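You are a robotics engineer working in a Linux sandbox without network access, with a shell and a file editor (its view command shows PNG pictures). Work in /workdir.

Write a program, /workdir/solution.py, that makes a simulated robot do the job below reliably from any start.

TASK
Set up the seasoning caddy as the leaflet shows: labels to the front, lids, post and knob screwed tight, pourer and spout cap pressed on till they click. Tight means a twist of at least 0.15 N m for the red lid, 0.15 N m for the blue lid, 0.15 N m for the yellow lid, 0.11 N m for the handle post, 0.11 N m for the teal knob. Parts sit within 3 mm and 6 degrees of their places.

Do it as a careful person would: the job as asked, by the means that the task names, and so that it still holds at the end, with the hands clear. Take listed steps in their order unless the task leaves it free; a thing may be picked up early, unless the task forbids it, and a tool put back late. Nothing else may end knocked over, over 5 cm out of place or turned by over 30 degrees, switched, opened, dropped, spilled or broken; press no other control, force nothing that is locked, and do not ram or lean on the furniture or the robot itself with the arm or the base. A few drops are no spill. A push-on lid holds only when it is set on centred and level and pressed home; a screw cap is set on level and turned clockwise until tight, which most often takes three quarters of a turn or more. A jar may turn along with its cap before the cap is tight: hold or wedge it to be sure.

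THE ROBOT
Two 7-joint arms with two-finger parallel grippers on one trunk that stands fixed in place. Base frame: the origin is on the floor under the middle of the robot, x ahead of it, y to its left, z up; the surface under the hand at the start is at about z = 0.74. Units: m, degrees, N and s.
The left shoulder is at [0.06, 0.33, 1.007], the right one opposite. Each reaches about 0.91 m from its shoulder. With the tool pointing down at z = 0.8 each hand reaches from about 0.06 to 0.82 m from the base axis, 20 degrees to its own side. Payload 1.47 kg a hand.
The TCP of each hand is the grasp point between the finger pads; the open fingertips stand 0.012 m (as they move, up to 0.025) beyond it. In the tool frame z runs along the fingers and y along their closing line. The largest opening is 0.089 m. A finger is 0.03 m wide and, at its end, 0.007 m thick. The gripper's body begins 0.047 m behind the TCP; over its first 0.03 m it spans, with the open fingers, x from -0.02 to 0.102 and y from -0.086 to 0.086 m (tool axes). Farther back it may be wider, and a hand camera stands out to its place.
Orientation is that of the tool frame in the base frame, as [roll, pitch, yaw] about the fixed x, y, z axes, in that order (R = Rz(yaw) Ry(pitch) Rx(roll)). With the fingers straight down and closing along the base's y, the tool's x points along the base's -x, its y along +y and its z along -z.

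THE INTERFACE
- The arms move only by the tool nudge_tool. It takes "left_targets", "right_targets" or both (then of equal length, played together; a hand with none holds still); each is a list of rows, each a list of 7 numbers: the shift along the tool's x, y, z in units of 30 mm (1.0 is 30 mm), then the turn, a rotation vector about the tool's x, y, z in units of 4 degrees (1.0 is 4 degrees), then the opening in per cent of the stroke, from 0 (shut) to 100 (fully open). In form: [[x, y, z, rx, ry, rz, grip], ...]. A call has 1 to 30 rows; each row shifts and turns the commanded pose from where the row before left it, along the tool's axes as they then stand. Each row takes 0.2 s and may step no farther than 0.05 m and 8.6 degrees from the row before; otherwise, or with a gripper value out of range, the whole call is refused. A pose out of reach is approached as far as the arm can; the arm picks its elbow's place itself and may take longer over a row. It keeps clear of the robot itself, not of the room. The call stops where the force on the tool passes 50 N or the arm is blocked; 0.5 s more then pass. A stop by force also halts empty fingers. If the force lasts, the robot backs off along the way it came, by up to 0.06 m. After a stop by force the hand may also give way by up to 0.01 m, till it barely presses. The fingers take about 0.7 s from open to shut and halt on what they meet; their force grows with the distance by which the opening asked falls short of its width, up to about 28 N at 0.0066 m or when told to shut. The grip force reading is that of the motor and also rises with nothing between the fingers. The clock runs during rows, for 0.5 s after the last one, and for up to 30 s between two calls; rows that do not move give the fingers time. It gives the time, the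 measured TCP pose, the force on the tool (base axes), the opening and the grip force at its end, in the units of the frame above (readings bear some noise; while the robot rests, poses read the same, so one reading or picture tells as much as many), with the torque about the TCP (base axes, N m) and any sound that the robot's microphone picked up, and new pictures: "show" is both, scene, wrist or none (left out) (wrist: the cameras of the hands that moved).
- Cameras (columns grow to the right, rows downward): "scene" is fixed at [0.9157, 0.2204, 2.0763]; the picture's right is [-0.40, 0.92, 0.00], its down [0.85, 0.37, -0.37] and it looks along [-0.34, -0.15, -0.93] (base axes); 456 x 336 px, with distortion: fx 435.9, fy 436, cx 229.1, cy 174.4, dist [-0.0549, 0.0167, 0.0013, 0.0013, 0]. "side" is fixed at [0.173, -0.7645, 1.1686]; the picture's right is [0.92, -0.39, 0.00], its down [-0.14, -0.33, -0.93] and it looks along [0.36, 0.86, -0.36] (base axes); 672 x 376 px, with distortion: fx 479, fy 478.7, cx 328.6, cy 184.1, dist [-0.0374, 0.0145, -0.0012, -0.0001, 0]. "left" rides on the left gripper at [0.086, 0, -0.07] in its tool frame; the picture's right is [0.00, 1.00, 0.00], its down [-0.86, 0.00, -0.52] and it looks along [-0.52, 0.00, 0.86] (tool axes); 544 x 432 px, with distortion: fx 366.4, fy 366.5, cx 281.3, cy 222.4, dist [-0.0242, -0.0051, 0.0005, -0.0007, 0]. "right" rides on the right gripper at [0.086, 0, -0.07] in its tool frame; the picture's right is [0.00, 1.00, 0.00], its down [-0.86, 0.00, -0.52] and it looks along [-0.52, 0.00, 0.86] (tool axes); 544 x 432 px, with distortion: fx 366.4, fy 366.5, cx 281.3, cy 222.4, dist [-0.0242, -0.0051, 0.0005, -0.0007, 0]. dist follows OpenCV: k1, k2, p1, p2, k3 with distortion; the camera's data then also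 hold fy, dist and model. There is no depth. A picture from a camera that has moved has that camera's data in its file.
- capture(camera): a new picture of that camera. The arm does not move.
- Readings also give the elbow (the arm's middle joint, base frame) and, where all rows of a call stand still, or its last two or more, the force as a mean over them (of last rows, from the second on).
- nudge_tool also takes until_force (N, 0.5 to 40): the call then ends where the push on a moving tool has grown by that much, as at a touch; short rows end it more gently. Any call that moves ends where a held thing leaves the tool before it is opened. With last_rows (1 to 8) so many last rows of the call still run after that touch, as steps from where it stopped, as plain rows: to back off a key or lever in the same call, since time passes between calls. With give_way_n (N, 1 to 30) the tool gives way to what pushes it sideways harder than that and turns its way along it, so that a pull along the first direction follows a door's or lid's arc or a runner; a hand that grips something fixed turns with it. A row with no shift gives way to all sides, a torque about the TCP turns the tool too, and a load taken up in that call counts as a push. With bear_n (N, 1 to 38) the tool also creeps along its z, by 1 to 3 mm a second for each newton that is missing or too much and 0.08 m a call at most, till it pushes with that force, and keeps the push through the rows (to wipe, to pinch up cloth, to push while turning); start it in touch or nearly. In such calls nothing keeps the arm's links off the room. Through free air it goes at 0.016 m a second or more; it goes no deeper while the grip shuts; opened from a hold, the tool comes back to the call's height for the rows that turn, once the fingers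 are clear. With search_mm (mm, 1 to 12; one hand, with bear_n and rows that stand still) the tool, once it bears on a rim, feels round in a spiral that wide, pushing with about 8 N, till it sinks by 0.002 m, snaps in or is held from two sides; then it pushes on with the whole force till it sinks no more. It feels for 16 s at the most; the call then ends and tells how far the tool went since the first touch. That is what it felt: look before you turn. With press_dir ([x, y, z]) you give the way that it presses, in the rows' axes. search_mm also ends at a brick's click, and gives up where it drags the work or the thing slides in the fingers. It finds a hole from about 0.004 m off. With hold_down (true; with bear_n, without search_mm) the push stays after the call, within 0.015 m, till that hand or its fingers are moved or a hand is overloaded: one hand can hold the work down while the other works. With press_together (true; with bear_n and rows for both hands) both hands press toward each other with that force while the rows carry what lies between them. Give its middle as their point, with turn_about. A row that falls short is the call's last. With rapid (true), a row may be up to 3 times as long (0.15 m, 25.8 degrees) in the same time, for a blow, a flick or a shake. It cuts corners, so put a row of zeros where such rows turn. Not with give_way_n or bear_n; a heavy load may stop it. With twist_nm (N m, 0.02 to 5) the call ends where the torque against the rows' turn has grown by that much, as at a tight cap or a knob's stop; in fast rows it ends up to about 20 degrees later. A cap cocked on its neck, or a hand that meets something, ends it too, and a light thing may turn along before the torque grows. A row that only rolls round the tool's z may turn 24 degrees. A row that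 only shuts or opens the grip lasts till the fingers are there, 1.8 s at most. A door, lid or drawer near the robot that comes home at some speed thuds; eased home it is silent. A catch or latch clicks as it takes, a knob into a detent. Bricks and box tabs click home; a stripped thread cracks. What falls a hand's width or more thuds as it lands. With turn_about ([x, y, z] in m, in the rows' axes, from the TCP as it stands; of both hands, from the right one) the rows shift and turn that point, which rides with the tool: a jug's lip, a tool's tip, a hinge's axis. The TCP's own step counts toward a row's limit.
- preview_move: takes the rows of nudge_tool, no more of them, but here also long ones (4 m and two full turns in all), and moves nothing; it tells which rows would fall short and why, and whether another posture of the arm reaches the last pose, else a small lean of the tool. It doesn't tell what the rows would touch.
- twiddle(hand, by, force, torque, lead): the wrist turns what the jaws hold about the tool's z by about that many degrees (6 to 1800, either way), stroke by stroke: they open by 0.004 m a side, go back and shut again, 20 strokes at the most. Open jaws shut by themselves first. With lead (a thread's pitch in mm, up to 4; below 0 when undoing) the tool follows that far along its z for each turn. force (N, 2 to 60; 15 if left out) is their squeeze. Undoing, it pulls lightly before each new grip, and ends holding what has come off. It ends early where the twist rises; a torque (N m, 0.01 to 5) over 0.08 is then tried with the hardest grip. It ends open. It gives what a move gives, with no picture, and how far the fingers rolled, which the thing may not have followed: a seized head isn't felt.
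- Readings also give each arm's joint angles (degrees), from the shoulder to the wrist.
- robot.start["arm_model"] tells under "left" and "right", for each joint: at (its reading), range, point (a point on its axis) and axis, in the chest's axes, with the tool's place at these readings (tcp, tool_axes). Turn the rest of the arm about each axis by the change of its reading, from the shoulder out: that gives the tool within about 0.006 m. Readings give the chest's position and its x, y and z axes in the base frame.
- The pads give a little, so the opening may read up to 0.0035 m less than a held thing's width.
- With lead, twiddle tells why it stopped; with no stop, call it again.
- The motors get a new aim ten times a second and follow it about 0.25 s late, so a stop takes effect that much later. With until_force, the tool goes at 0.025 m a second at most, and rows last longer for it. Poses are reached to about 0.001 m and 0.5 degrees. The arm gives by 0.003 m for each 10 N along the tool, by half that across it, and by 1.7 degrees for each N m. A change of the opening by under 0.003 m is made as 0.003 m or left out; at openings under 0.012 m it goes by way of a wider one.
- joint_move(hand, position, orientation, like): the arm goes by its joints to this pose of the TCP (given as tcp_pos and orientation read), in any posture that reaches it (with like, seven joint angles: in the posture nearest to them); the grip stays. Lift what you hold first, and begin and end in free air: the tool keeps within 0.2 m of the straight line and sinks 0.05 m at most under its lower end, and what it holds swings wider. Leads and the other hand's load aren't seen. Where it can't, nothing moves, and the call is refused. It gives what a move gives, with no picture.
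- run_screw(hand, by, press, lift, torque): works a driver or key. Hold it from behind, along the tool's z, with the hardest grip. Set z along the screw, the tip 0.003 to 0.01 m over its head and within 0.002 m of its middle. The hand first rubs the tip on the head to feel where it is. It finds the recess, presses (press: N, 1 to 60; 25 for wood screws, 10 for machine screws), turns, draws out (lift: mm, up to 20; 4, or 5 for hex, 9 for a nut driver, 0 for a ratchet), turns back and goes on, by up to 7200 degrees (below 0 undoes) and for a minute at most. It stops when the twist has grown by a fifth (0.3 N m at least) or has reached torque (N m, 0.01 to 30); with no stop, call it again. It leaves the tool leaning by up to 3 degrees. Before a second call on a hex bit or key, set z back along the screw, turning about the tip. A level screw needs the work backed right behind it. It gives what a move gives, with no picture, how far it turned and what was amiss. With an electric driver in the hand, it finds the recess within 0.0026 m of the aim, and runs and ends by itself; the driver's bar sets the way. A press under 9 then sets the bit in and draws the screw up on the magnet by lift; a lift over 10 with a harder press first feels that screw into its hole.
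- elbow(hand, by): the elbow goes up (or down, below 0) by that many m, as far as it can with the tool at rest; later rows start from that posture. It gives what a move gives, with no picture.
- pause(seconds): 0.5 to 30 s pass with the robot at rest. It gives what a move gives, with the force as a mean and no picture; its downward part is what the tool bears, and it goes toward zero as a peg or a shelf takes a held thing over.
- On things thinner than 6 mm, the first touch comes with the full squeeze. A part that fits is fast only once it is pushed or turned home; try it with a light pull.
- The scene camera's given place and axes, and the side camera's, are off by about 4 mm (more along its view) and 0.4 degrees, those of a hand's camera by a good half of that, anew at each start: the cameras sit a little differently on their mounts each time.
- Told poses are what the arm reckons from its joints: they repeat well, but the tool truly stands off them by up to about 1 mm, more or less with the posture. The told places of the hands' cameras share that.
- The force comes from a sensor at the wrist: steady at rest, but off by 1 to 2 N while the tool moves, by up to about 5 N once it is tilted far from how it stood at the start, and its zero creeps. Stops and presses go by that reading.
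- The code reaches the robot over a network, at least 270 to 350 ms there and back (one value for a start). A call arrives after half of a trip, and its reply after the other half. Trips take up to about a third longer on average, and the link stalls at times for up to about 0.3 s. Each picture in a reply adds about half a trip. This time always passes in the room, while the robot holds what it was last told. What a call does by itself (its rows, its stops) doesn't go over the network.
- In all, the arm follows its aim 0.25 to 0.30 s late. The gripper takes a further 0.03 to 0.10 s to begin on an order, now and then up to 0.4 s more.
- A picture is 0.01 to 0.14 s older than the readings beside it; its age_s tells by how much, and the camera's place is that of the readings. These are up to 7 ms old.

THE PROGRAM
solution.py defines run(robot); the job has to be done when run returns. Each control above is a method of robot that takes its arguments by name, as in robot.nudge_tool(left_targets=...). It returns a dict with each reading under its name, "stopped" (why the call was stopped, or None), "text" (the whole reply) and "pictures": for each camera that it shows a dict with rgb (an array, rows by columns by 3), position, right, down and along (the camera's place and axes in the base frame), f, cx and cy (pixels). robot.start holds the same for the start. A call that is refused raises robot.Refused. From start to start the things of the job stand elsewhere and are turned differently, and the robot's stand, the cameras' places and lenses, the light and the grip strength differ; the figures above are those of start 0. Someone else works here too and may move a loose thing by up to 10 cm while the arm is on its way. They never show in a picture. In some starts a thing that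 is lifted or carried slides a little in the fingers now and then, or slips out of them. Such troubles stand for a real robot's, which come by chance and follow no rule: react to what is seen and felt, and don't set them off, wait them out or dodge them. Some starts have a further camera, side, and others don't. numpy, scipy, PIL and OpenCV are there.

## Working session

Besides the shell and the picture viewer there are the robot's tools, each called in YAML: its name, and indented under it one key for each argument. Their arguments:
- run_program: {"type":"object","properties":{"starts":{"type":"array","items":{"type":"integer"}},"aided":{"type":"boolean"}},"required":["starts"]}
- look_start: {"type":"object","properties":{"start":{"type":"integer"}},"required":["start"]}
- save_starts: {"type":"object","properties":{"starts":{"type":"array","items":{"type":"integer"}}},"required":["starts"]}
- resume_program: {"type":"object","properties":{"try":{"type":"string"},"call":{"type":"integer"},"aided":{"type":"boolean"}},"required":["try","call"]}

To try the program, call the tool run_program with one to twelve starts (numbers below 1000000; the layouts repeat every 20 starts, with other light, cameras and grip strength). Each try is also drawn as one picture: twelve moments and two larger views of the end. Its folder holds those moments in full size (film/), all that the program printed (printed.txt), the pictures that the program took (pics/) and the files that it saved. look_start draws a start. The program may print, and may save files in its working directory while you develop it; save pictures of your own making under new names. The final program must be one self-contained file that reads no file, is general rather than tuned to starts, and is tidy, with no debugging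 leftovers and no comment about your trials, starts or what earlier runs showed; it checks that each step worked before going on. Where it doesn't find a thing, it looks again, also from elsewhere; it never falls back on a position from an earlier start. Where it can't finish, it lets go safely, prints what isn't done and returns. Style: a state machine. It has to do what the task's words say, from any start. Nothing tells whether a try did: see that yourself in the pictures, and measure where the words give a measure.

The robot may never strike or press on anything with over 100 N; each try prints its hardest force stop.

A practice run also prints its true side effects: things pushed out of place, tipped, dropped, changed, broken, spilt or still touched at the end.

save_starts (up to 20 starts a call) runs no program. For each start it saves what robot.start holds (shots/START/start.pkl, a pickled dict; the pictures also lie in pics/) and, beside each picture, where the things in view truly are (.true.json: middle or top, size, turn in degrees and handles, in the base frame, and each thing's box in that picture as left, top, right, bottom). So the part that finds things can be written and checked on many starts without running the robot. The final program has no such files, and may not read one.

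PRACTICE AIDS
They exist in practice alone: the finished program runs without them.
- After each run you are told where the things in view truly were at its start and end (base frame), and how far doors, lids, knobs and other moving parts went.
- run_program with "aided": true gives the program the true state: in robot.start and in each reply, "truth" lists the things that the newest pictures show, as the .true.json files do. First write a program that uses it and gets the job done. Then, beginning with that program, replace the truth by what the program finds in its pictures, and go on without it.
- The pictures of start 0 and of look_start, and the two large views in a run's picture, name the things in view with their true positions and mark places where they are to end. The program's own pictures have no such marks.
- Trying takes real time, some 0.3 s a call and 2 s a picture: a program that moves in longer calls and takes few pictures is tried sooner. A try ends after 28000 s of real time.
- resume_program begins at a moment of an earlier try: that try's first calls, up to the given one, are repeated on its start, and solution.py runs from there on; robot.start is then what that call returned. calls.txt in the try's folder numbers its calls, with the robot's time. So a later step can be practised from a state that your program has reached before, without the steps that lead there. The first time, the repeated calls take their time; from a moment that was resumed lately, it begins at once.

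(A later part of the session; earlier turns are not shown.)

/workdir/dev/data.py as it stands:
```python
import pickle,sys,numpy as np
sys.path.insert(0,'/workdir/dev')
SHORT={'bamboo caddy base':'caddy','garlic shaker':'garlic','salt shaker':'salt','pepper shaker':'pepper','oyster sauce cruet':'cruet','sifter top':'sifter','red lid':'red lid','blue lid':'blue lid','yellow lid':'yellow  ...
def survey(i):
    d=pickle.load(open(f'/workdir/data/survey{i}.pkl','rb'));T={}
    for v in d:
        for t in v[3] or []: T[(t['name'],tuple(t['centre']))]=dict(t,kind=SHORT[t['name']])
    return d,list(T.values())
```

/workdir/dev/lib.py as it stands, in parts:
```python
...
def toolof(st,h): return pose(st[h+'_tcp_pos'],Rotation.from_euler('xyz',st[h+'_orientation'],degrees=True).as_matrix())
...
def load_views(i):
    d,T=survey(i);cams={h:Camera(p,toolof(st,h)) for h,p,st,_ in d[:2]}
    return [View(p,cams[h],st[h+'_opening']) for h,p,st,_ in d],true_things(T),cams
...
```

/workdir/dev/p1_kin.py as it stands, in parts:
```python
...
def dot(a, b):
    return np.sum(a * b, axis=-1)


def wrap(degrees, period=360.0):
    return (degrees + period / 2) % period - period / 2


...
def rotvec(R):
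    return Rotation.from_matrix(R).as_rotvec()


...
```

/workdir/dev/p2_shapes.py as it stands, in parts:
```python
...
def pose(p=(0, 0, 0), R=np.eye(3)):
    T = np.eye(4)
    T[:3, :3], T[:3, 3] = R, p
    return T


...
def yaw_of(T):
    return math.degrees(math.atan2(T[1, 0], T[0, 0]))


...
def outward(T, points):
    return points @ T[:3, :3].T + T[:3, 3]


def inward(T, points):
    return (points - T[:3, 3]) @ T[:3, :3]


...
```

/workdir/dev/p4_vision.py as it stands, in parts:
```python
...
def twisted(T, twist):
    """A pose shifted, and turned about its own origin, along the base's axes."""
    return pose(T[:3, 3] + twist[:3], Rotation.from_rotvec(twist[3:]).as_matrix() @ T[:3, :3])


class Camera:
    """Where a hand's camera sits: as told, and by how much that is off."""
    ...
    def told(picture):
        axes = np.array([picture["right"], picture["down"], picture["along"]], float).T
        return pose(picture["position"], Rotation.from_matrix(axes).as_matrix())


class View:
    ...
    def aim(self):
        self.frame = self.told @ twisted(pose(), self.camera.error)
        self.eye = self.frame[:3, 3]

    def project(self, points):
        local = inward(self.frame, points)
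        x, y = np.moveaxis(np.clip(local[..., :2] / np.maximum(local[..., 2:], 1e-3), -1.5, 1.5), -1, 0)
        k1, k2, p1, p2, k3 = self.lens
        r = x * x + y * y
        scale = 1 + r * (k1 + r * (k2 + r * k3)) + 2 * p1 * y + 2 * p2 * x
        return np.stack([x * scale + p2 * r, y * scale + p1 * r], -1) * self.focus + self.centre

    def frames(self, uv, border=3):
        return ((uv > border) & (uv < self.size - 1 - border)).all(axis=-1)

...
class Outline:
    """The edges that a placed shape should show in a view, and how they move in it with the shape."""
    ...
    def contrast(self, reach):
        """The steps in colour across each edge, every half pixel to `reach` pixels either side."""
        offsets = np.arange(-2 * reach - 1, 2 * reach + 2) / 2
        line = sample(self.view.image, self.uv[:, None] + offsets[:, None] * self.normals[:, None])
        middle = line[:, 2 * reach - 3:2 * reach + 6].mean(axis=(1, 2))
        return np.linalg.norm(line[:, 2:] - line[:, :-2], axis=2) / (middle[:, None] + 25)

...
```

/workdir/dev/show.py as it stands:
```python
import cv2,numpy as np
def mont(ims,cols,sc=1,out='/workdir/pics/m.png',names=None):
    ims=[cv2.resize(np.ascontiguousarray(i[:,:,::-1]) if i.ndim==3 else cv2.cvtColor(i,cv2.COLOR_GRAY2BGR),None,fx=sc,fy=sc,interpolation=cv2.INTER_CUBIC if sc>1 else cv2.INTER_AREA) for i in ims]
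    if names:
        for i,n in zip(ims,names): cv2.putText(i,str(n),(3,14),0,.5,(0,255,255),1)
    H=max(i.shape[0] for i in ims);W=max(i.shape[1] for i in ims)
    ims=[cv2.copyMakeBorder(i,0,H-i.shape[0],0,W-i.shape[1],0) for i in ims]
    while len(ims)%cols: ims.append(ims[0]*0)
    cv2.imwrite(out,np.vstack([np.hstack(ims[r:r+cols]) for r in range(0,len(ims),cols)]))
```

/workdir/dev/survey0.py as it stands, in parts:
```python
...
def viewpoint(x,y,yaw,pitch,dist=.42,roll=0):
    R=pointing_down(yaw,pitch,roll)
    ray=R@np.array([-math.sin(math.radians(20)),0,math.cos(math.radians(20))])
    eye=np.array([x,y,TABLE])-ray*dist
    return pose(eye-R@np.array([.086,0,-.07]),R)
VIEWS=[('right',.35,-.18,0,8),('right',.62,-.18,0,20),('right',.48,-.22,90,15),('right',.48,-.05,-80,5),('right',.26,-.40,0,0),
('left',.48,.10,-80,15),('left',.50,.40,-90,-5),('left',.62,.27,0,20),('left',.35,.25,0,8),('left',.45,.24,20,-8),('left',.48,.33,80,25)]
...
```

View /workdir/pics/m.png

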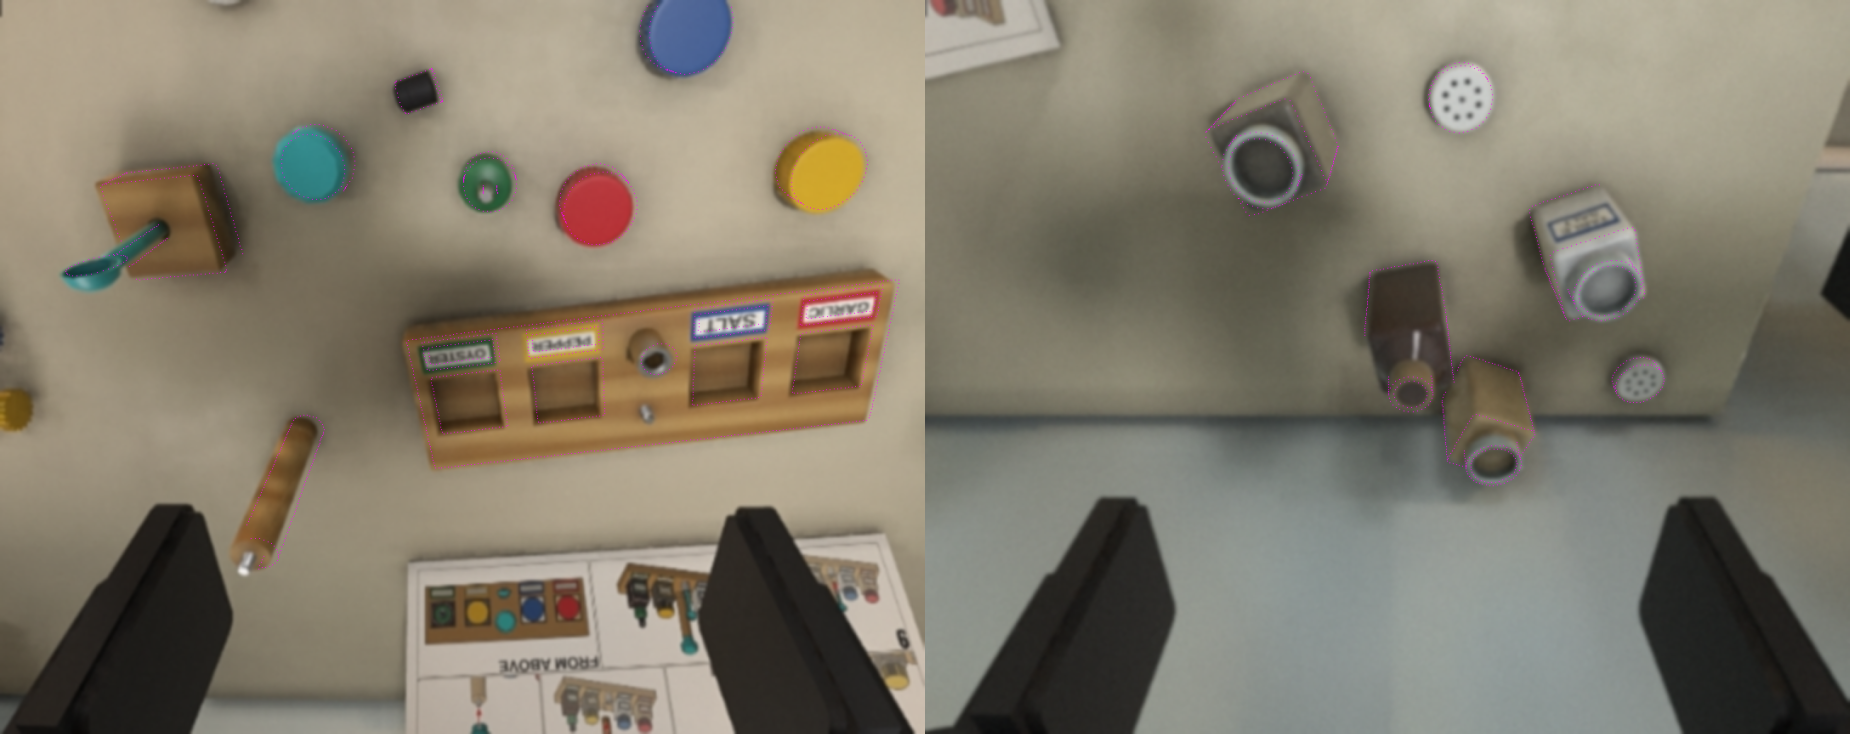

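```bash
cd /workdir; cat >> dev/p4_vision.py <<'EOF'

    def measure(self, reach=2):
        """The offsets, and the weight that each deserves."""
        offsets, clear = self.offsets(reach)
        return offsets, self.length * clear / (1 + (offsets / (0.45 * reach)) ** 2) ** 2


def outlines(shape, T, views, others):
    middle = outward(T, shape.middle)
    near = [view for view in views if view.frames(view.project(middle), -1500 * shape.radius)]
    return [found for found in (Outline(view, shape, T, others) for view in near) if len(found.uv)]


def fit(shape, T, views, others, free):
    """Moves a shape till its edges lie on those seen. `free` holds the twists by which it may be off at most.

    Gives the pose and the share of its edges that the pictures bear out."""
    found = outlines(shape, T, views, others)
    if not found:
        return T, 0.0
    motion = np.vstack([o.motion for o in found]) @ free.T
    spans = np.abs(motion).max(axis=0)
    reach = int(min(spans.sum(), 60)) + 3
    step = np.vstack([np.sqrt(np.minimum(o.contrast(reach), 0.4)) * o.length[:, None] for o in found])
    pitch = max(1.0, (np.prod(2 * spans + 1) / 6000) ** (1 / len(free)))
    grid = np.stack(np.meshgrid(*(np.linspace(-1, 1, 2 * math.ceil(s / pitch) + 1) for s in spans)), -1)
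    grid, some = grid.reshape(-1, len(free)), np.arange(0, len(step), 1 + len(step) // 500)
    columns = np.clip(np.rint(2 * (grid @ motion[some].T + reach)), 0, 4 * reach).astype(int)
    amount = grid[np.argmax(step[some, columns].sum(axis=1) * (1 - 0.02 * dot(grid, grid)))]
    for reach in (3, 2, 2):
        found = outlines(shape, twisted(T, amount @ free), views, others)
        if not found:
            return T, 0.0
        motion = np.vstack([o.motion for o in found]) @ free.T
        offsets, weights = (np.concatenate(a) for a in zip(*(o.measure(reach) for o in found)))
        amount = amount + np.linalg.solve((motion.T * weights) @ motion + np.eye(len(free)),
                                          (motion.T * weights) @ offsets - amount)
    return twisted(T, amount @ free), weights.sum() / max(sum(o.length.sum() for o in found), 12)


def on_table(shift, degrees=0.0):
    """The twists of a thing that stays on the table."""
    return np.diag([shift, shift, 0, 0, 0, math.radians(degrees)])[[0, 1, 5] if degrees else [0, 1]]


def calibrate(things, views, cameras):
    """Finds the cameras' errors and the things' places together, from views taken at different turns of the hand."""
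    spread = np.r_[np.tile([0.0025] * 3 + [0.004] * 3, len(cameras)), np.tile([0.005, 0.005, 0.1], len(things)),
                   np.full(3 * len(views), 0.0003)]
    first_thing, first_view = 6 * len(cameras), 6 * len(cameras) + 3 * len(things)
    for reach in (4, 3, 2, 2):
        matrix, pull = np.diag(spread ** -2.0), np.zeros(len(spread))
        pull[:first_thing] = -np.concatenate([camera.error for camera in cameras]) / spread[:first_thing] ** 2
        for i, thing in enumerate(things):
            for o in outlines(thing.shape, thing.pose, views, [t for t in things if t is not thing]):
                offsets, weights = o.measure(reach)
                axes = o.view.frame[:3, :3]
                motion = np.c_[-o.push @ axes, -np.cross(o.points - o.view.eye, o.push) @ axes,
                               o.motion[:, [0, 1, 5]], o.push]
                index = np.r_[6 * cameras.index(o.view.camera) + np.arange(6), first_thing + 3 * i + np.arange(3),
                              first_view + 3 * views.index(o.view) + np.arange(3)]
                matrix[np.ix_(index, index)] += (motion.T * weights) @ motion
                pull[index] += (motion.T * weights) @ offsets
        change = np.linalg.solve(matrix, pull)
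        for camera, error in zip(cameras, change[:first_thing].reshape(-1, 6)):
            camera.error = camera.error + error
        for thing, (x, y, yaw) in zip(things, change[first_thing:first_view].reshape(-1, 3)):
            thing.pose = twisted(thing.pose, np.array([x, y, 0, 0, 0, yaw]))
        for view in views:
            view.aim()
EOF
cat > /tmp/c.py <<'EOF'
exec(open('/workdir/dev/lib.py').read())
import time
E={};C={}
for s in range(20):
    V,TH,cams=load_views(s);t0=time.time()
    tr=[t.pose.copy() for t in TH]
    for t in TH:
        t.pose,t.sup=fit(t.shape,t.pose,V,[x for x in TH if x is not t],on_table(.005,8))
    e0=np.array([t.pose[:2,3]-T[:2,3] for t,T in zip(TH,tr)])*1000
    calibrate(TH,V,list(cams.values()))
    e=np.array([t.pose[:2,3]-T[:2,3] for t,T in zip(TH,tr)])*1000
    print(s,'%.1fs'%(time.time()-t0),'before',e0.mean(0),e0.std(0),'after',e.mean(0),e.std(0),[c.error*[1e3,1e3,1e3,57,57,57] for c in cams.values()])
    for t,T,x in zip(TH,tr,e):
        sup=fit(t.shape,t.pose,V,[x for x in TH if x is not t],on_table(.001,1))[1]
        l=(x-e.mean(0))@T[:2,:2] if t.kind in('spoon','block','caddy') else x-e.mean(0)
        E.setdefault(t.kind,[]).append([*l,wrap(yaw_of(t.pose)-yaw_of(T)),sup])
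    C[s]=([c.error for c in cams.values()],[t.pose for t in TH])
for k,v in E.items(): v=np.array(v);print(k,v.mean(0),v.std(0),abs(v[:,:3]).max(0),v[:,3].min().round(2))
pickle.dump(C,open('/workdir/data/cal.pkl','wb'))
EOF
python3 /tmp/c.py
```

```text
0 2.7s before [ 0.14 -0.27] [1.97 1.46] after [ 0.35 -0.46] [1.32 1.02] [array([-0.06,  1.2 ,  0.98,  0.09,  0.01,  0.04]), array([ 1.12,  1.08, -4.4 ,  0.06,  0.08,  0.05])]
1 2.8s before [-0.34 -0.34] [1.34 0.85] after [-0.87 -0.24] [0.96 0.69] [array([ 0.64,  2.9 , -5.06,  0.12, -0.2 ,  0.12]), array([-1.11,  0.24,  0.43,  0.05,  0.15, -0.03])]
2 2.3s before [-0.04 -0.92] [1.35 0.98] after [ 0.31 -0.93] [1.09 1.32] [array([-0.44, -0.64, -2.27, -0.23, -0.11, -0.03]), array([ 0.36, -0.69, -2.15, -0.02, -0.05,  0.11])]
3 3.0s before [ 0.45 -0.65] [1.28 1.03] after [-0.02 -0.45] [0.83 0.91] [array([-0.05, -0.55, -5.15, -0.04, -0.08, -0.03]), array([-1.41, -0.13, -0.6 , -0.18,  0.18, -0.03])]
4 3.0s before [ 1.23 -1.22] [1.88 2.34] after [ 0.88 -1.53] [2.   2.17] [array([-0.65,  1.28, -1.19, -0.04,  0.12,  0.16]), array([-1.02,  0.55, -1.58, -0.05,  0.08,  0.09])]
5 2.5s before [0.26 0.07] [1.15 1.26] after [ 0.28 -0.25] [0.96 1.12] [array([-0.84,  0.79, -0.81,  0.19,  0.29, -0.03]), array([ 1.14,  0.76, -1.27,  0.05,  0.12, -0.18])]
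6 2.3s before [-0.09 -1.19] [1.07 1.3 ] after [-0.07 -1.  ] [0.78 1.36] [array([-0.47,  0.57, -2.55, -0.21, -0.  ,  0.09]), array([ 0.4 , -0.71, -2.57, -0.21, -0.02, -0.11])]
7 2.3s before [ 0.68 -0.73] [1.26 1.88] after [-0.14 -0.51] [0.78 2.01] [array([-1.98,  0.65, -3.71, -0.07,  0.17, -0.05]), array([-1.27,  1.  , -3.15, -0.18,  0.09,  0.04])]
8 3.3s before [0.72 0.3 ] [1.47 1.94] after [0.03 0.17] [1.13 1.72] [array([ 0.42,  0.81, -1.83, -0.07,  0.08, -0.13]), array([ 1.65,  0.19, -0.75, -0.06, -0.34, -0.05])]
9 2.5s before [-0.16  0.74] [1.12 0.74] after [-0.61  0.8 ] [0.96 0.76] [array([ 2.08,  0.92, -0.13,  0.13, -0.19,  0.11]), array([ 0.09,  0.81, -2.94, -0.06,  0.14,  0.18])]
10 3.2s before [ 1.79 -1.54] [1.19 1.31] after [ 1.61 -0.7 ] [0.6  0.57] [array([-1.73, -0.8 , -0.93, -0.25,  0.01,  0.17]), array([-1.43,  0.48, -3.01,  0.  ,  0.09,  0.1 ])]
11 3.0s before [-0.71  0.37] [1.73 1.21] after [-0.98  0.1 ] [1.92 1.32] [array([-0.84,  0.69, -3.17,  0.13,  0.04, -0.14]), array([-2.39, -2.27, -0.49, -0.27,  0.41, -0.11])]
12 2.6s before [-1.06  0.97] [1.46 2.19] after [-1.13  0.76] [0.8  1.43] [array([ 0.49, -0.21, -1.62, -0.19, -0.14,  0.1 ]), array([-0.27,  0.93, -0.11,  0.29,  0.31, -0.3 ])]
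13 2.4s before [0.85 1.02] [1.22 1.43] after [0.91 0.41] [0.96 1.09] [array([ 0.03,  0.17, -0.39, -0.05,  0.12, -0.13]), array([-0.69, -0.09,  1.5 ,  0.12,  0.15,  0.03])]
14 3.5s before [ 0.73 -1.94] [1.13 0.96] after [ 0.32 -1.42] [0.82 0.56] [array([ 0.22, -0.15, -0.73, -0.06, -0.23, -0.16]), array([-0.28, -0.74, -3.74,  0.03,  0.06, -0.08])]
15 2.4s before [ 1.11 -0.35] [1.42 1.16] after [ 0.64 -0.68] [1.03 1.18] [array([-0.07,  0.19,  0.41, -0.08,  0.07, -0.05]), array([ 0.92, -0.48, -3.93,  0.  ,  0.04,  0.05])]
16 3.7s before [-0.24  0.  ] [1.76 1.3 ] after [-1.28 -0.75] [1.11 0.58] [array([-1.36,  0.44, -4.96, -0.09,  0.16,  0.08]), array([-1.06,  2.73, -4.78,  0.22,  0.35, -0.04])]
17 3.2s before [-0.07 -0.08] [0.86 1.48] after [-0.01 -0.45] [0.94 0.9 ] [array([ 0.04,  0.57, -2.97,  0.02, -0.11, -0.01]), array([ 1.05,  1.08, -0.55,  0.04, -0.03, -0.04])]
18 2.7s before [-0.07  1.35] [1.04 0.87] after [0.23 1.49] [1.07 0.96] [array([-1.58,  0.47, -3.09,  0.16,  0.17, -0.04]), array([-1.05,  0.16,  2.73, -0.02,  0.12,  0.12])]
19 2.4s before [-0.99 -2.12] [2.05 0.94] after [-0.65 -1.78] [1.06 0.43] [array([-0.14, -0.24,  3.01,  0.07, -0.03, -0.3 ]), array([-0.54,  0.87,  1.41, -0.08, -0.01,  0.1 ])]
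caddy [0.16 0.09 0.01 0.48] [0.61 0.74 0.29 0.06] [1.48 1.57 0.59] 0.37
garlic [-0.1   1.05 -0.04  0.35] [0.96 0.87 1.13 0.05] [2.3  2.73 2.52] 0.27
sifter [-0.05 -0.22 -0.29  0.45] [1.02 1.06 1.57 0.09] [3.69 4.28 3.71] 0.22
salt [ 0.08  0.66 -0.26  0.35] [1.05 1.3  1.07 0.05] [2.76 3.61 2.81] 0.27
pepper [0.21 0.61 0.58 0.37] [0.64 1.02 1.94 0.05] [1.45 2.2  4.53] 0.28
cruet [ 0.12  1.47 -0.5   0.33] [1.15 1.04 3.21 0.04] [2.5  3.79 7.25] 0.27
spoon [ 0.34  0.2  -0.64  0.47] [1.51 1.04 3.94 0.08] [3.46 2.47 7.82] 0.34
block [ 0.62 -1.14  0.13  0.43] [1.21 1.2  0.45 0.06] [2.76 2.93 1.37] 0.3
red lid [ 0.05 -0.45  0.1   0.51] [0.58 1.17 1.78 0.09] [1.12 4.21 2.77] 0.3
blue lid [-0.13  0.1  -0.64  0.5 ] [0.53 0.65 2.28 0.08] [0.95 2.05 7.96] 0.32
yellow lid [-0.01  0.34  0.15  0.48] [0.53 0.69 1.33 0.08] [0.99 2.04 2.96] 0.34
pourer [ 0.35 -0.5  -0.02  0.45] [1.17 0.97 1.75 0.09] [3.99 2.82 3.36] 0.25
cap [ 0.16 -0.55 -0.15  0.44] [1.15 0.92 2.2  0.1 ] [3.43 3.49 4.94] 0.27
post [ 0.6  -0.21 -1.07  0.48] [1.86 1.24 3.33 0.11] [5.86 3.11 6.27] 0.24
knob [-0.7  -1.07 -0.28  0.36] [0.87 0.79 1.5  0.07] [2.09 2.4  3.26] 0.24
```

```bash
cd /workdir; cat > dev/dims.py <<'EOF'
exec(open('/workdir/dev/lib.py').read())
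# refines model dimensions with per-view free poses and truth priors
def dimjac(o,t,keys):
    loc=inward(t.pose,o.points);pr=[p for p in t.shape.prisms if p.edges];rows=[]
    kind='lid' if 'lid' in t.kind else 'shaker' if t.kind in('garlic','salt','pepper') else t.kind
    J=np.zeros((len(loc),len(keys)));G=np.zeros(len(loc),int)
    for i,p in enumerate(pr):
        m=np.flatnonzero(o.which==i)
        if not len(m): continue
        l=inward(p.frame,loc[m]);n=p.normals[np.argmin(np.linalg.norm(l[:,None,:2]-p.ring[None,:,:2],axis=2),1)]
        push=o.push[m]@t.pose[:3,:3]@p.frame[:3,:3]
        ty=np.where(abs(l[:,2]-p.half[2])<1e-5,'t',np.where(abs(l[:,2]+p.half[2])<1e-5,'b','s'))
        pi=i if kind!='caddy' or i<2 else 2+(i-2)%3
        for e in 'tbs':
            k=ty==e
            if not k.any(): continue
            def add(name,val): J[m[k],keys.setdefault((kind,pi,e,name),len(keys)) ]=val[k]
            G[m[k]]=GROUPS.setdefault((kind,pi,e),len(GROUPS))
            if abs(p.half[0]-p.half[1])<1e-6: add('r',dot(push,n))
            else: add('hx',push[:,0]*n[:,0]);add('hy',push[:,1]*n[:,1])
            if e!='s': add('z',push[:,2])
            if kind in('caddy','spoon'): add('y',push[:,1])
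    return J,G
class Keys(dict):
    def __len__(s): return dict.__len__(s)
GROUPS={};keys={};ND=140
def dj(o,t):
    class K:
        def __len__(s): return ND
        def setdefault(s,k,_): return keys.setdefault(k,len(keys))
    return dimjac(o,t,K())
def solve(sets,iters=3):
    S=np.eye(ND)/.003**2;b=np.zeros(ND);stat={}
    for V,TH in sets:
        for v in V: v.camera=type('C',(),{'error':v.camera.error.copy()})()
        T0=[t.pose.copy() for t in TH];nv,nt=6*len(V),3*len(TH)
        sp=np.r_[np.tile([.003]*3+[.006]*3,len(V)),np.concatenate([[.0003,.0003,.005] if t.kind not in('block','spoon') else [.003,.003,.05] for t in TH])]
        for it,reach in enumerate((5,3,2,2,2)):
            n=nv+nt;H=np.zeros((n+ND,n+ND));g=np.zeros(n+ND);H[:n,:n]=np.diag(sp**-2.)
            g[:n]=-np.r_[np.concatenate([v.camera.error for v in V]),np.concatenate([[*(t.pose[:2,3]-T[:2,3]),math.radians(wrap(yaw_of(t.pose)-yaw_of(T)))] for t,T in zip(TH,T0)])]/sp**2
            for i,t in enumerate(TH):
                for o in outlines(t.shape,t.pose,V,[x for x in TH if x is not t]):
                    off,w=o.measure(reach);ax=o.view.frame[:3,:3]
                    M=np.c_[-o.push@ax,-np.cross(o.points-o.view.eye,o.push)@ax,o.motion[:,[0,1,5]]]
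                    ix=np.r_[6*V.index(o.view)+np.arange(6),nv+3*i+np.arange(3)]
                    if it==4:
                        J,G=dj(o,t);M=np.c_[M,J];ix=np.r_[ix,n+np.arange(ND)]
                        for k in np.unique(G): stat.setdefault(k,np.zeros(3));stat[k]+=[w[G==k].sum(),o.length[G==k].sum(),(w*off**2)[G==k].sum()]
                    H[np.ix_(ix,ix)]+=(M.T*w)@M;g[ix]+=(M.T*w)@off
            d=np.linalg.solve(H[:n,:n],g[:n])
            for k,v in enumerate(V): v.camera.error=v.camera.error+d[6*k:6*k+6];v.aim()
            for i,t in enumerate(TH): x=d[nv+3*i:nv+3*i+3];t.pose=twisted(t.pose,np.array([x[0],x[1],0,0,0,x[2]]))
        X=np.linalg.solve(H[:n,:n],H[:n,n:]);S+=H[n:,n:]-H[n:,:n]@X;b+=g[n:]-X.T@g[:n]
    d=np.linalg.solve(S,b)*1000
    for gk,gi in sorted(GROUPS.items()):
        st=stat.get(gi,np.ones(3));print(gk,'sup %.2f rms %.2f'%(st[0]/st[1],(st[2]/st[0])**.5),' '.join('%s %+.2f'%(k[3],d[i]) for k,i in keys.items() if k[:3]==gk))
if __name__=='__main__':
    sets=[load_views(s)[:2] for s in range(int(sys.argv[1]))]
    solve(sets)
    for V,_ in sets[:2]:
        for v in V: print(v.camera.error*[1e3,1e3,1e3,57,57,57])
    pickle.dump([[v.camera.error for v in V] for V,_ in sets],open('/workdir/data/viewerr.pkl','wb'))
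EOF
python3 dev/dims.py 8
```

```text
('block', 0, 'b') sup 0.45 rms 0.42 r -0.22 z +0.15
('block', 0, 's') sup 0.63 rms 0.34 r -0.02
('block', 0, 't') sup 0.46 rms 0.44 r -0.29 z -0.30
('caddy', 0, 't') sup 0.49 rms 0.39 hx -0.25 hy -0.20 z -0.81 y +0.11
('caddy', 1, 't') sup 0.58 rms 0.36 r -0.09 z -0.67 y +0.12
('caddy', 2, 't') sup 0.63 rms 0.35 r +0.03 z -1.09 y +0.14
('caddy', 3, 't') sup 0.65 rms 0.31 hx +0.03 hy -0.03 z -0.14 y +0.14
('caddy', 4, 't') sup 0.69 rms 0.35 hx +0.11 hy -0.17 z +0.23 y +0.13
('cap', 0, 'b') sup 0.59 rms 0.42 r -0.26 z -0.20
('cap', 0, 's') sup 0.66 rms 0.33 r -0.22
('cap', 0, 't') sup 0.33 rms 0.59 r -0.18 z -1.76
('cruet', 0, 'b') sup 0.28 rms 0.59 r -0.21 z +0.84
('cruet', 0, 's') sup 0.33 rms 0.58 r -0.51
('cruet', 1, 's') sup 0.39 rms 0.53 r +0.06
('cruet', 1, 't') sup 0.28 rms 0.58 r -0.16 z -0.53
('cruet', 2, 't') sup 0.41 rms 0.54 r -0.14 z -0.26
('knob', 0, 'b') sup 0.62 rms 0.38 r -0.11 z -0.51
('knob', 0, 's') sup 0.79 rms 0.27 r -0.17
('knob', 1, 'b') sup 0.45 rms 0.48 r -0.18 z +0.48
('knob', 1, 's') sup 0.61 rms 0.36 r -0.12
('knob', 2, 't') sup 0.26 rms 0.67 r -0.24 z +0.85
('lid', 0, 'b') sup 0.59 rms 0.36 r -0.04 z -0.16
('lid', 0, 's') sup 0.60 rms 0.37 r +0.11
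('lid', 0, 't') sup 0.61 rms 0.36 r -0.18 z -0.62
('post', 0, 'b') sup 0.59 rms 0.36 r +0.02 z +0.41
('post', 0, 's') sup 0.64 rms 0.30 r -0.10
('post', 0, 't') sup 0.56 rms 0.31 r -0.01 z -0.23
('post', 1, 's') sup 0.47 rms 0.44 r +0.02
('pourer', 0, 'b') sup 0.55 rms 0.42 r -0.19 z -0.15
('pourer', 0, 's') sup 0.64 rms 0.32 r -0.16
('pourer', 0, 't') sup 0.51 rms 0.43 r -0.07 z -1.75
('pourer', 1, 's') sup 0.46 rms 0.49 r -0.02
('shaker', 0, 'b') sup 0.29 rms 0.60 r -0.30 z -0.11
('shaker', 0, 's') sup 0.34 rms 0.54 r -0.37
('shaker', 0, 't') sup 0.32 rms 0.52 r -0.21 z -0.89
('shaker', 1, 's') sup 0.48 rms 0.44 r -0.18
('shaker', 1, 't') sup 0.44 rms 0.44 r -0.07 z -0.51
('shaker', 2, 't') sup 0.50 rms 0.48 r -0.15 z -0.95
('sifter', 0, 'b') sup 0.46 rms 0.44 r -0.20 z -1.01
('sifter', 0, 's') sup 0.51 rms 0.45 r -0.18
('sifter', 0, 't') sup 0.47 rms 0.49 r -0.25 z -0.86
('spoon', 0, 's') sup 0.52 rms 0.43 r +0.07 y -0.40
('spoon', 1, 't') sup 0.47 rms 0.46 r -0.42 z -0.32 y -0.28
[ 0.   -4.22 -0.79 -0.89  0.19 -0.01]
[ 2.83 -3.03 -6.14 -0.44 -0.08  0.09]
[ 1.99  2.46 -3.43  0.16 -0.01  0.06]
[ 1.95  0.98 -5.62  0.02  0.08 -0.  ]
[ 0.13 -0.04 -5.   -0.11  0.18  0.11]
[ 4.15  1.45 -4.77  0.05 -0.15 -0.04]
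[0. 0. 0. 0. 0. 0.]
[ 0.51  2.    1.88 -0.09  0.01  0.03]
[ 0.14 -0.78 -0.02 -0.34  0.1  -0.06]
[-0.02  1.45  1.69  0.08 -0.02  0.03]
[ 0.79 -0.69  1.65 -0.24 -0.25  0.22]
[ 0.44  1.34  1.03 -0.04 -0.08  0.08]
[-1.26  0.58  1.82  0.01  0.38  0.1 ]
[ 0.01  4.44 -4.84  0.31 -0.15  0.05]
[ 0.64  1.78  0.35  0.21 -0.11 -0.04]
[-1.02 -1.06  0.53  0.04  0.14 -0.15]
[-0.26 -1.16  1.35  0.04 -0.04 -0.12]
[ 0.14  1.41  1.63  0.31  0.12 -0.07]
[-2.2   0.6   1.25  0.06  0.16 -0.08]
[ 0.44 -1.9   1.01 -0.17 -0.11 -0.06]
[ 1.31  3.52 -4.98  0.22 -0.3  -0.06]
[-1.1   3.01 -5.24  0.02 -0.04  0.03]
[-2.01  3.04 -3.21  0.26  0.26  0.1 ]
[ 0.73  3.27 -5.08  0.21 -0.22  0.09]
[ 0.86  2.61 -5.16  0.1  -0.2   0.12]
[-1.83  0.27 -3.44 -0.2   0.24  0.04]
```

```bash
cd /workdir; cat > /tmp/c.py <<'EOF'
exec(open('/workdir/dev/lib.py').read())
V,TH,c=load_views(2)
d,_=survey(2)
L=[p['rgb'] for h,p,_,_ in d if h=='left']
im=np.max(L,0)[270:].astype(np.float32)
im2=np.clip((np.mean(L,0)[270:]/255)**.6*255*1.6,0,255)
mont([im.astype(np.uint8),im2.astype(np.uint8)],1,3.3)
for s in range(20):
    d,_=survey(s);print(s,[(p['f'],p['cx'],p['cy']) for h,p,_,_ in d[:2]][:1],sorted({st[h+'_opening'] for h,p,st,_ in d}),[(Camera(p,toolof(st,h)).mount[:3,3]*1e3).round(1).tolist() for h,p,st,_ in d[:2]]) if s<5 else 0
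EOF
python3 /tmp/c.py
```

```text
0 [(366.4, 281.3, 222.4)] [0.0888] [[85.6, -0.7, -70.1], [84.5, -0.0, -70.3]]
1 [(366.4, 281.3, 222.4)] [0.0887] [[85.7, 0.3, -69.9], [86.5, 0.2, -70.6]]
2 [(366.4, 281.3, 222.4)] [0.0889] [[85.9, -0.6, -69.6], [84.8, -0.5, -70.6]]
3 [(366.4, 281.3, 222.4)] [0.0888] [[85.6, 0.6, -69.7], [86.8, -0.2, -70.8]]
4 [(366.4, 281.3, 222.4)] [0.0888] [[86.2, 0.2, -70.0], [86.3, -0.8, -70.7]]
```

View /workdir/pics/m.png

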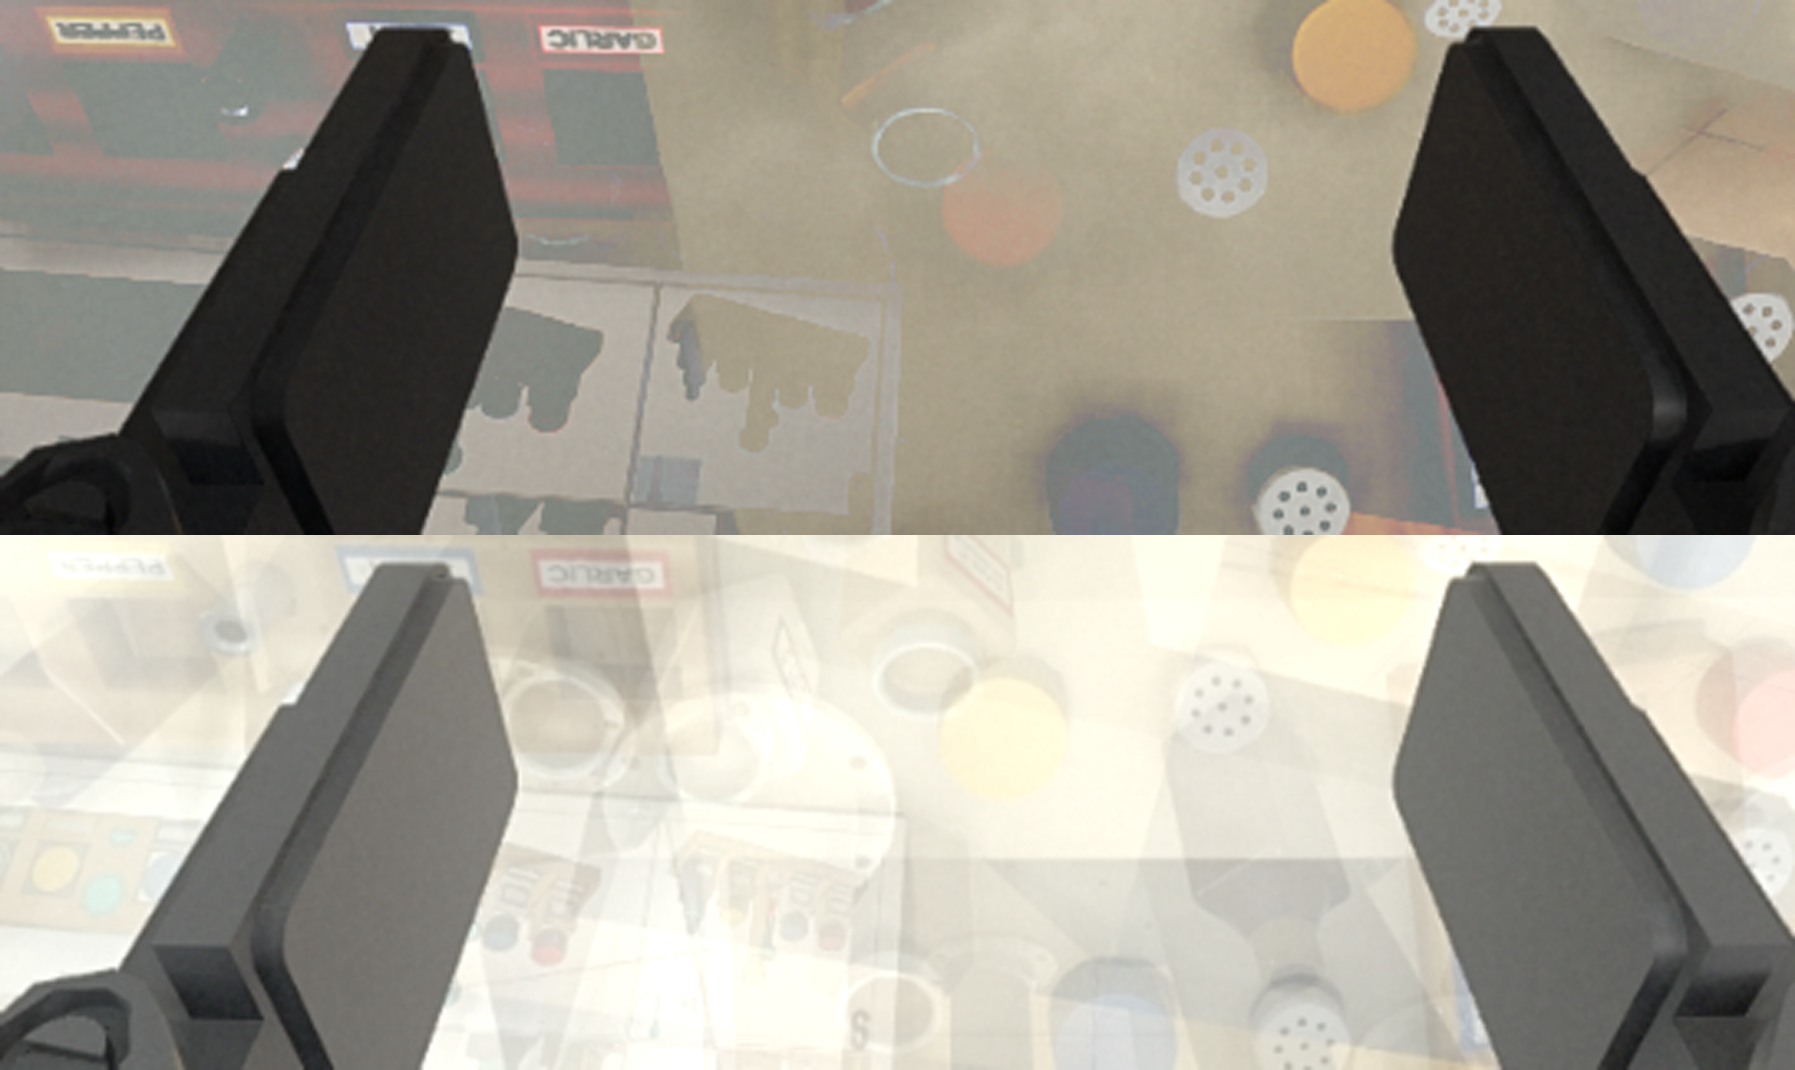

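```bash
cd /workdir; cat > /tmp/c.py <<'EOF'
exec(open('/workdir/dev/lib.py').read())
d,_=survey(2)
for h,p,st,_ in d:
    m=Camera(p,toolof(st,h)).mount
    if h=='left': print(h,m[:3,3]*1e3,np.degrees(rotvec(m[:3,:3])),p['age_s'])
# silhouette lines per camera
from scipy.optimize import least_squares
NOM=pose([.086,0,-.07],Rotation.from_matrix(np.array([[0,1,0],[-.857,0,-.516],[-.516,0,.857]]).T).as_matrix())
def back(uv,axis,val,p):
    K=np.array([[p['f'],0,p['cx']],[0,p['fy'],p['cy']],[0,0,1]]);n=cv2.undistortPoints(np.array([[uv]],float),K,p['dist'])[0,0]
    r=NOM[:3,:3]@[*n,1];o=np.array([.086,-.0026,-.07])+NOM[:3,2]*-.002;return (o+r*(val-o[axis])/r[axis])*1000
p=d[0][1]
for name,uv,ax,val in [('tipnear',(470,48),1,-.0444),('tipfar',(517,235),1,-.0444),('far2',(517,255),1,-.0444),('farlow',(425,530),1,-.0444),('t1',(380,29),0,.016),('t2',(447,29),0,.016),('o1',(298,168),0,.016),('o2',(282,172),0,.016),('o3',(122,430),0,.016),
  ('R tipnear',(1451,46),1,.0444),('tipfar',(1394,240),1,.0444),('farlow',(1500,530),1,.0444),('t1',(1535,29),0,.016),('t2',(1472,29),0,.016),('o1',(1632,168),0,.016),('o2',(1645,178),0,.016),('o3',(1790,400),0,.016)]:
    print(name,back(((uv[0]+.5)/3.3-.5,(uv[1]+.5)/3.3-.5+270),ax,val,p))
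EOF
python3 /tmp/c.py
```

```text
left [ 85.9  -0.6 -69.6] [-24.42 -24.47  87.49] 0.122
left [ 86.02   0.38 -69.91] [-24.34 -24.35  87.6 ] 0.124
left [ 86.73   0.56 -69.89] [-24.33 -24.44  87.61] 0.138
left [ 85.21   0.8  -70.19] [-24.42 -24.3   87.62] 0.13
left [ 85.78   0.17 -69.71] [-24.59 -24.4   87.49] 0.137
left [ 84.86   0.1  -70.06] [-24.45 -24.24  87.59] 0.116
left [ 85.16   0.08 -70.  ] [-24.51 -24.48  87.54] 0.139
tipnear [ 14.59 -44.4   12.65]
tipfar [ -9.84 -44.4   12.37]
far2 [-11.56 -44.4   11.3 ]
farlow [-12.75 -44.4  -16.2 ]
t1 [ 16.   -52.7   13.59]
t2 [ 16.   -46.55  13.62]
o1 [ 16.   -52.64  -3.48]
o2 [ 16.   -53.73  -3.92]
o3 [ 16.   -54.05 -26.11]
R tipnear [15.61 44.4  11.67]
tipfar [-9.89 44.4  11.68]
farlow [-11.85  44.4  -16.86]
t1 [16.   52.77 13.53]
t2 [16.   46.95 13.56]
o1 [16.   53.27 -3.6 ]
o2 [16.   53.78 -4.67]
o3 [ 16.    53.73 -24.16]
```

```bash
cd /workdir; cat > /tmp/c.py <<'EOF'
exec(open('/workdir/dev/lib.py').read())
NOM=pose([.086,0,-.07],Rotation.from_matrix(np.array([[0,1,0],[-.857,0,-.516],[-.516,0,.857]]).T).as_matrix())
exec(open('/workdir/dev/survey0.py').read().split('def best')[0])
for s in (2,3):
  d,_=survey(s)
  for k,(h,p,st,_) in enumerate(d):
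    T=toolof(st,h);C=Camera.told(p)@np.linalg.inv(NOM)
    cmd=viewpoint(*VIEWS[k-2][1:]) if k>1 else T
    print(h[0],'cam-tcp',(C[:3,3]-T[:3,3])*1e3,np.degrees(rotvec(C[:3,:3]@T[:3,:3].T)),'tcp-cmd',(T[:3,3]-cmd[:3,3])*1e3,np.degrees(rotvec(T[:3,:3]@cmd[:3,:3].T)),'cam-cmd',(C[:3,3]-cmd[:3,3])*1e3,np.degrees(rotvec(C[:3,:3]@cmd[:3,:3].T)))
for s in range(6):
  r=[]
  for mode in (0,1):
    V,TH,cams=load_views(s);d,_=survey(s);tr=[t.pose.copy() for t in TH]
    if mode:
        for v,(h,p,st,_) in zip(V,d): v.told=toolof(st,h)@NOM;v.aim()
    calibrate(TH,V,list(cams.values()));calibrate(TH,V,list(cams.values()))
    e=np.array([t.pose[:2,3]-T[:2,3] for t,T in zip(TH,tr)])*1000
    r.append((np.mean([fit(t.shape,t.pose,V,[x for x in TH if x is not t],on_table(.001,1))[1] for t in TH]).round(3),e.mean(0),e.std(0)))
  print(s,r)
EOF
python3 /tmp/c.py
```

```text
l cam-tcp [ 0.28 -0.56 -0.18] [-0.05 -0.15  0.07] tcp-cmd [0. 0. 0.] [0. 0. 0.] cam-cmd [ 0.28 -0.56 -0.18] [-0.05 -0.15  0.07]
r cam-tcp [ 1.35 -0.48  0.79] [-0.09 -0.12  0.09] tcp-cmd [0. 0. 0.] [0. 0. 0.] cam-cmd [ 1.35 -0.48  0.79] [-0.09 -0.12  0.09]
r cam-tcp [ 0.66 -0.43  0.52] [-0.11  0.06  0.13] tcp-cmd [ 0.3  -0.3   0.27] [0.  0.1 0. ] cam-cmd [ 0.96 -0.73  0.79] [-0.11  0.16  0.13]
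r cam-tcp [ 0.6  -1.17 -0.08] [-0.07  0.02  0.07] tcp-cmd [0.17 0.1  0.19] [ 0.09 -0.   -0.07] cam-cmd [ 0.77 -1.07  0.12] [0.02 0.02 0.01]
r cam-tcp [ 1.15 -1.19  0.49] [-0.21 -0.05  0.01] tcp-cmd [ 0.2   0.45 -0.03] [-0.2  -0.19  0.05] cam-cmd [ 1.35 -0.75  0.47] [-0.41 -0.25  0.06]
r cam-tcp [ 1.03 -0.54  0.58] [-0.02 -0.    0.03] tcp-cmd [ 0.14  0.49 -0.06] [0.1  0.02 0.  ] cam-cmd [ 1.17 -0.05  0.52] [0.08 0.01 0.03]
r cam-tcp [ 0.91 -0.51  0.49] [-0.1   0.09  0.05] tcp-cmd [-0.15 -0.4   0.23] [-0.1 -0.1 -0.2] cam-cmd [ 0.76 -0.91  0.72] [-0.2  -0.01 -0.15]
l cam-tcp [-0.34 -0.08 -0.07] [ 0.01 -0.01 -0.01] tcp-cmd [ 0.02  0.08 -0.03] [-0.1  -0.02  0.1 ] cam-cmd [-0.32 -0.   -0.1 ] [-0.08 -0.02  0.09]
l cam-tcp [-0.42 -0.65 -0.08] [ 0.06 -0.06 -0.05] tcp-cmd [-0.3   0.43 -0.11] [ 0.1  -0.1   0.29] cam-cmd [-0.72 -0.22 -0.19] [ 0.16 -0.15  0.24]
l cam-tcp [-0.86 -0.89 -0.06] [-0.08  0.03 -0.03] tcp-cmd [-0.63  0.6  -0.21] [ 0.  -0.1  0.1] cam-cmd [-1.48 -0.29 -0.27] [-0.08 -0.07  0.07]
l cam-tcp [-0.48 -0.43 -0.04] [-0.11  0.21  0.08] tcp-cmd [-0.2  -0.2   0.27] [-0.  -0.1 -0.1] cam-cmd [-0.68 -0.63  0.23] [-0.11  0.11 -0.02]
l cam-tcp [-0.95 -0.68  0.23] [-0.12 -0.03  0.06] tcp-cmd [ 0.29 -0.08 -0.19] [ 0.06  0.13 -0.01] cam-cmd [-0.66 -0.76  0.05] [-0.06  0.1   0.04]
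l cam-tcp [-0.07 -1.13 -0.18] [-0.21  0.02  0.02] tcp-cmd [-0.25 -0.03  0.08] [0.21 0.05 0.04] cam-cmd [-0.31 -1.16 -0.09] [-0.    0.07  0.06]
l cam-tcp [0.65 0.35 0.03] [-0.14 -0.19 -0.03] tcp-cmd [0. 0. 0.] [0. 0. 0.] cam-cmd [0.65 0.35 0.03] [-0.14 -0.19 -0.03]
r cam-tcp [-0.5  -0.32  1.17] [-0.07 -0.25 -0.02] tcp-cmd [0. 0. 0.] [0. 0. 0.] cam-cmd [-0.5  -0.32  1.17] [-0.07 -0.25 -0.02]
r cam-tcp [-1.26 -0.3   0.25] [-0.14 -0.05 -0.02] tcp-cmd [-0.1  -0.1   0.17] [ 0.  -0.   0.1] cam-cmd [-1.36 -0.4   0.42] [-0.14 -0.05  0.08]
r cam-tcp [-2.06 -0.22  0.32] [-0.13 -0.09 -0.05] tcp-cmd [ 0.37 -0.2   0.29] [ 0.19 -0.1  -0.13] cam-cmd [-1.69 -0.42  0.61] [ 0.06 -0.19 -0.18]
r cam-tcp [-1.   -0.82  0.39] [-0.23 -0.06 -0.06] tcp-cmd [-0.2   0.45  0.27] [-0.   0.  -0.2] cam-cmd [-1.2  -0.37  0.66] [-0.23 -0.06 -0.26]
r cam-tcp [-1.05  0.38  0.08] [-0.08 -0.09  0.02] tcp-cmd [0.14 0.09 0.04] [0.1  0.02 0.  ] cam-cmd [-0.9   0.47  0.12] [ 0.02 -0.07  0.02]
r cam-tcp [-1.84 -0.37  0.35] [-0.11 -0.07 -0.13] tcp-cmd [0.05 0.1  0.13] [-0.1  0.1  0. ] cam-cmd [-1.79 -0.27  0.48] [-0.21  0.03 -0.13]
l cam-tcp [0.25 0.35 0.29] [ 0.01 -0.16 -0.14] tcp-cmd [ 0.12  0.38 -0.43] [-0.1  -0.02 -0.  ] cam-cmd [ 0.38  0.74 -0.13] [-0.09 -0.17 -0.14]
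l cam-tcp [ 0.07  1.09 -0.32] [ 0.01 -0.16  0.  ] tcp-cmd [-0.   -1.77 -0.31] [ 0.   -0.1   0.19] cam-cmd [ 0.07 -0.69 -0.63] [ 0.01 -0.26  0.2 ]
l cam-tcp [-0.24  0.47  0.33] [-0.12 -0.08 -0.04] tcp-cmd [-0.03  0.1  -0.51] [0.09 0.3  0.03] cam-cmd [-0.27  0.57 -0.18] [-0.02  0.22 -0.01]
l cam-tcp [-0.36  0.41 -0.55] [-0.13 -0.07 -0.09] tcp-cmd [ 0.9  -0.2   0.17] [ 0.2   0.1  -0.07] cam-cmd [ 0.54  0.21 -0.39] [ 0.07  0.03 -0.17]
l cam-tcp [-0.32  0.49  0.13] [-0.15 -0.07 -0.07] tcp-cmd [ 0.79  0.42 -0.19] [-0.09 -0.03 -0.19] cam-cmd [ 0.47  0.91 -0.05] [-0.25 -0.1  -0.25]
l cam-tcp [-0.2   0.84  0.02] [-0.19 -0.2  -0.05] tcp-cmd [ 0.45 -0.73 -0.22] [-0.08  0.11 -0.16] cam-cmd [ 0.26  0.11 -0.19] [-0.27 -0.1  -0.2 ]
0 [(np.float64(0.442), array([ 0.4, -0.4]), array([0.75, 1.02])), (np.float64(0.382), array([-0.06, -0.05]), array([0.41, 0.91]))]
1 [(np.float64(0.506), array([-0.92, -0.16]), array([0.73, 0.78])), (np.float64(0.5), array([-0.37, -0.12]), array([0.95, 0.85]))]
2 [(np.float64(0.481), array([ 0.41, -0.93]), array([0.94, 1.35])), (np.float64(0.445), array([-0.26, -0.13]), array([1.1 , 1.35]))]
3 [(np.float64(0.506), array([-0.11, -0.18]), array([0.9 , 1.27])), (np.float64(0.489), array([-0.4 ,  0.31]), array([0.67, 1.23]))]
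4 [(np.float64(0.377), array([ 0.01, -0.69]), array([0.6 , 0.34])), (np.float64(0.355), array([ 0.17, -0.66]), array([0.65, 0.82]))]
5 [(np.float64(0.503), array([ 0.23, -0.54]), array([0.71, 1.04])), (np.float64(0.479), array([ 0.01, -0.18]), array([0.51, 1.03]))]
```

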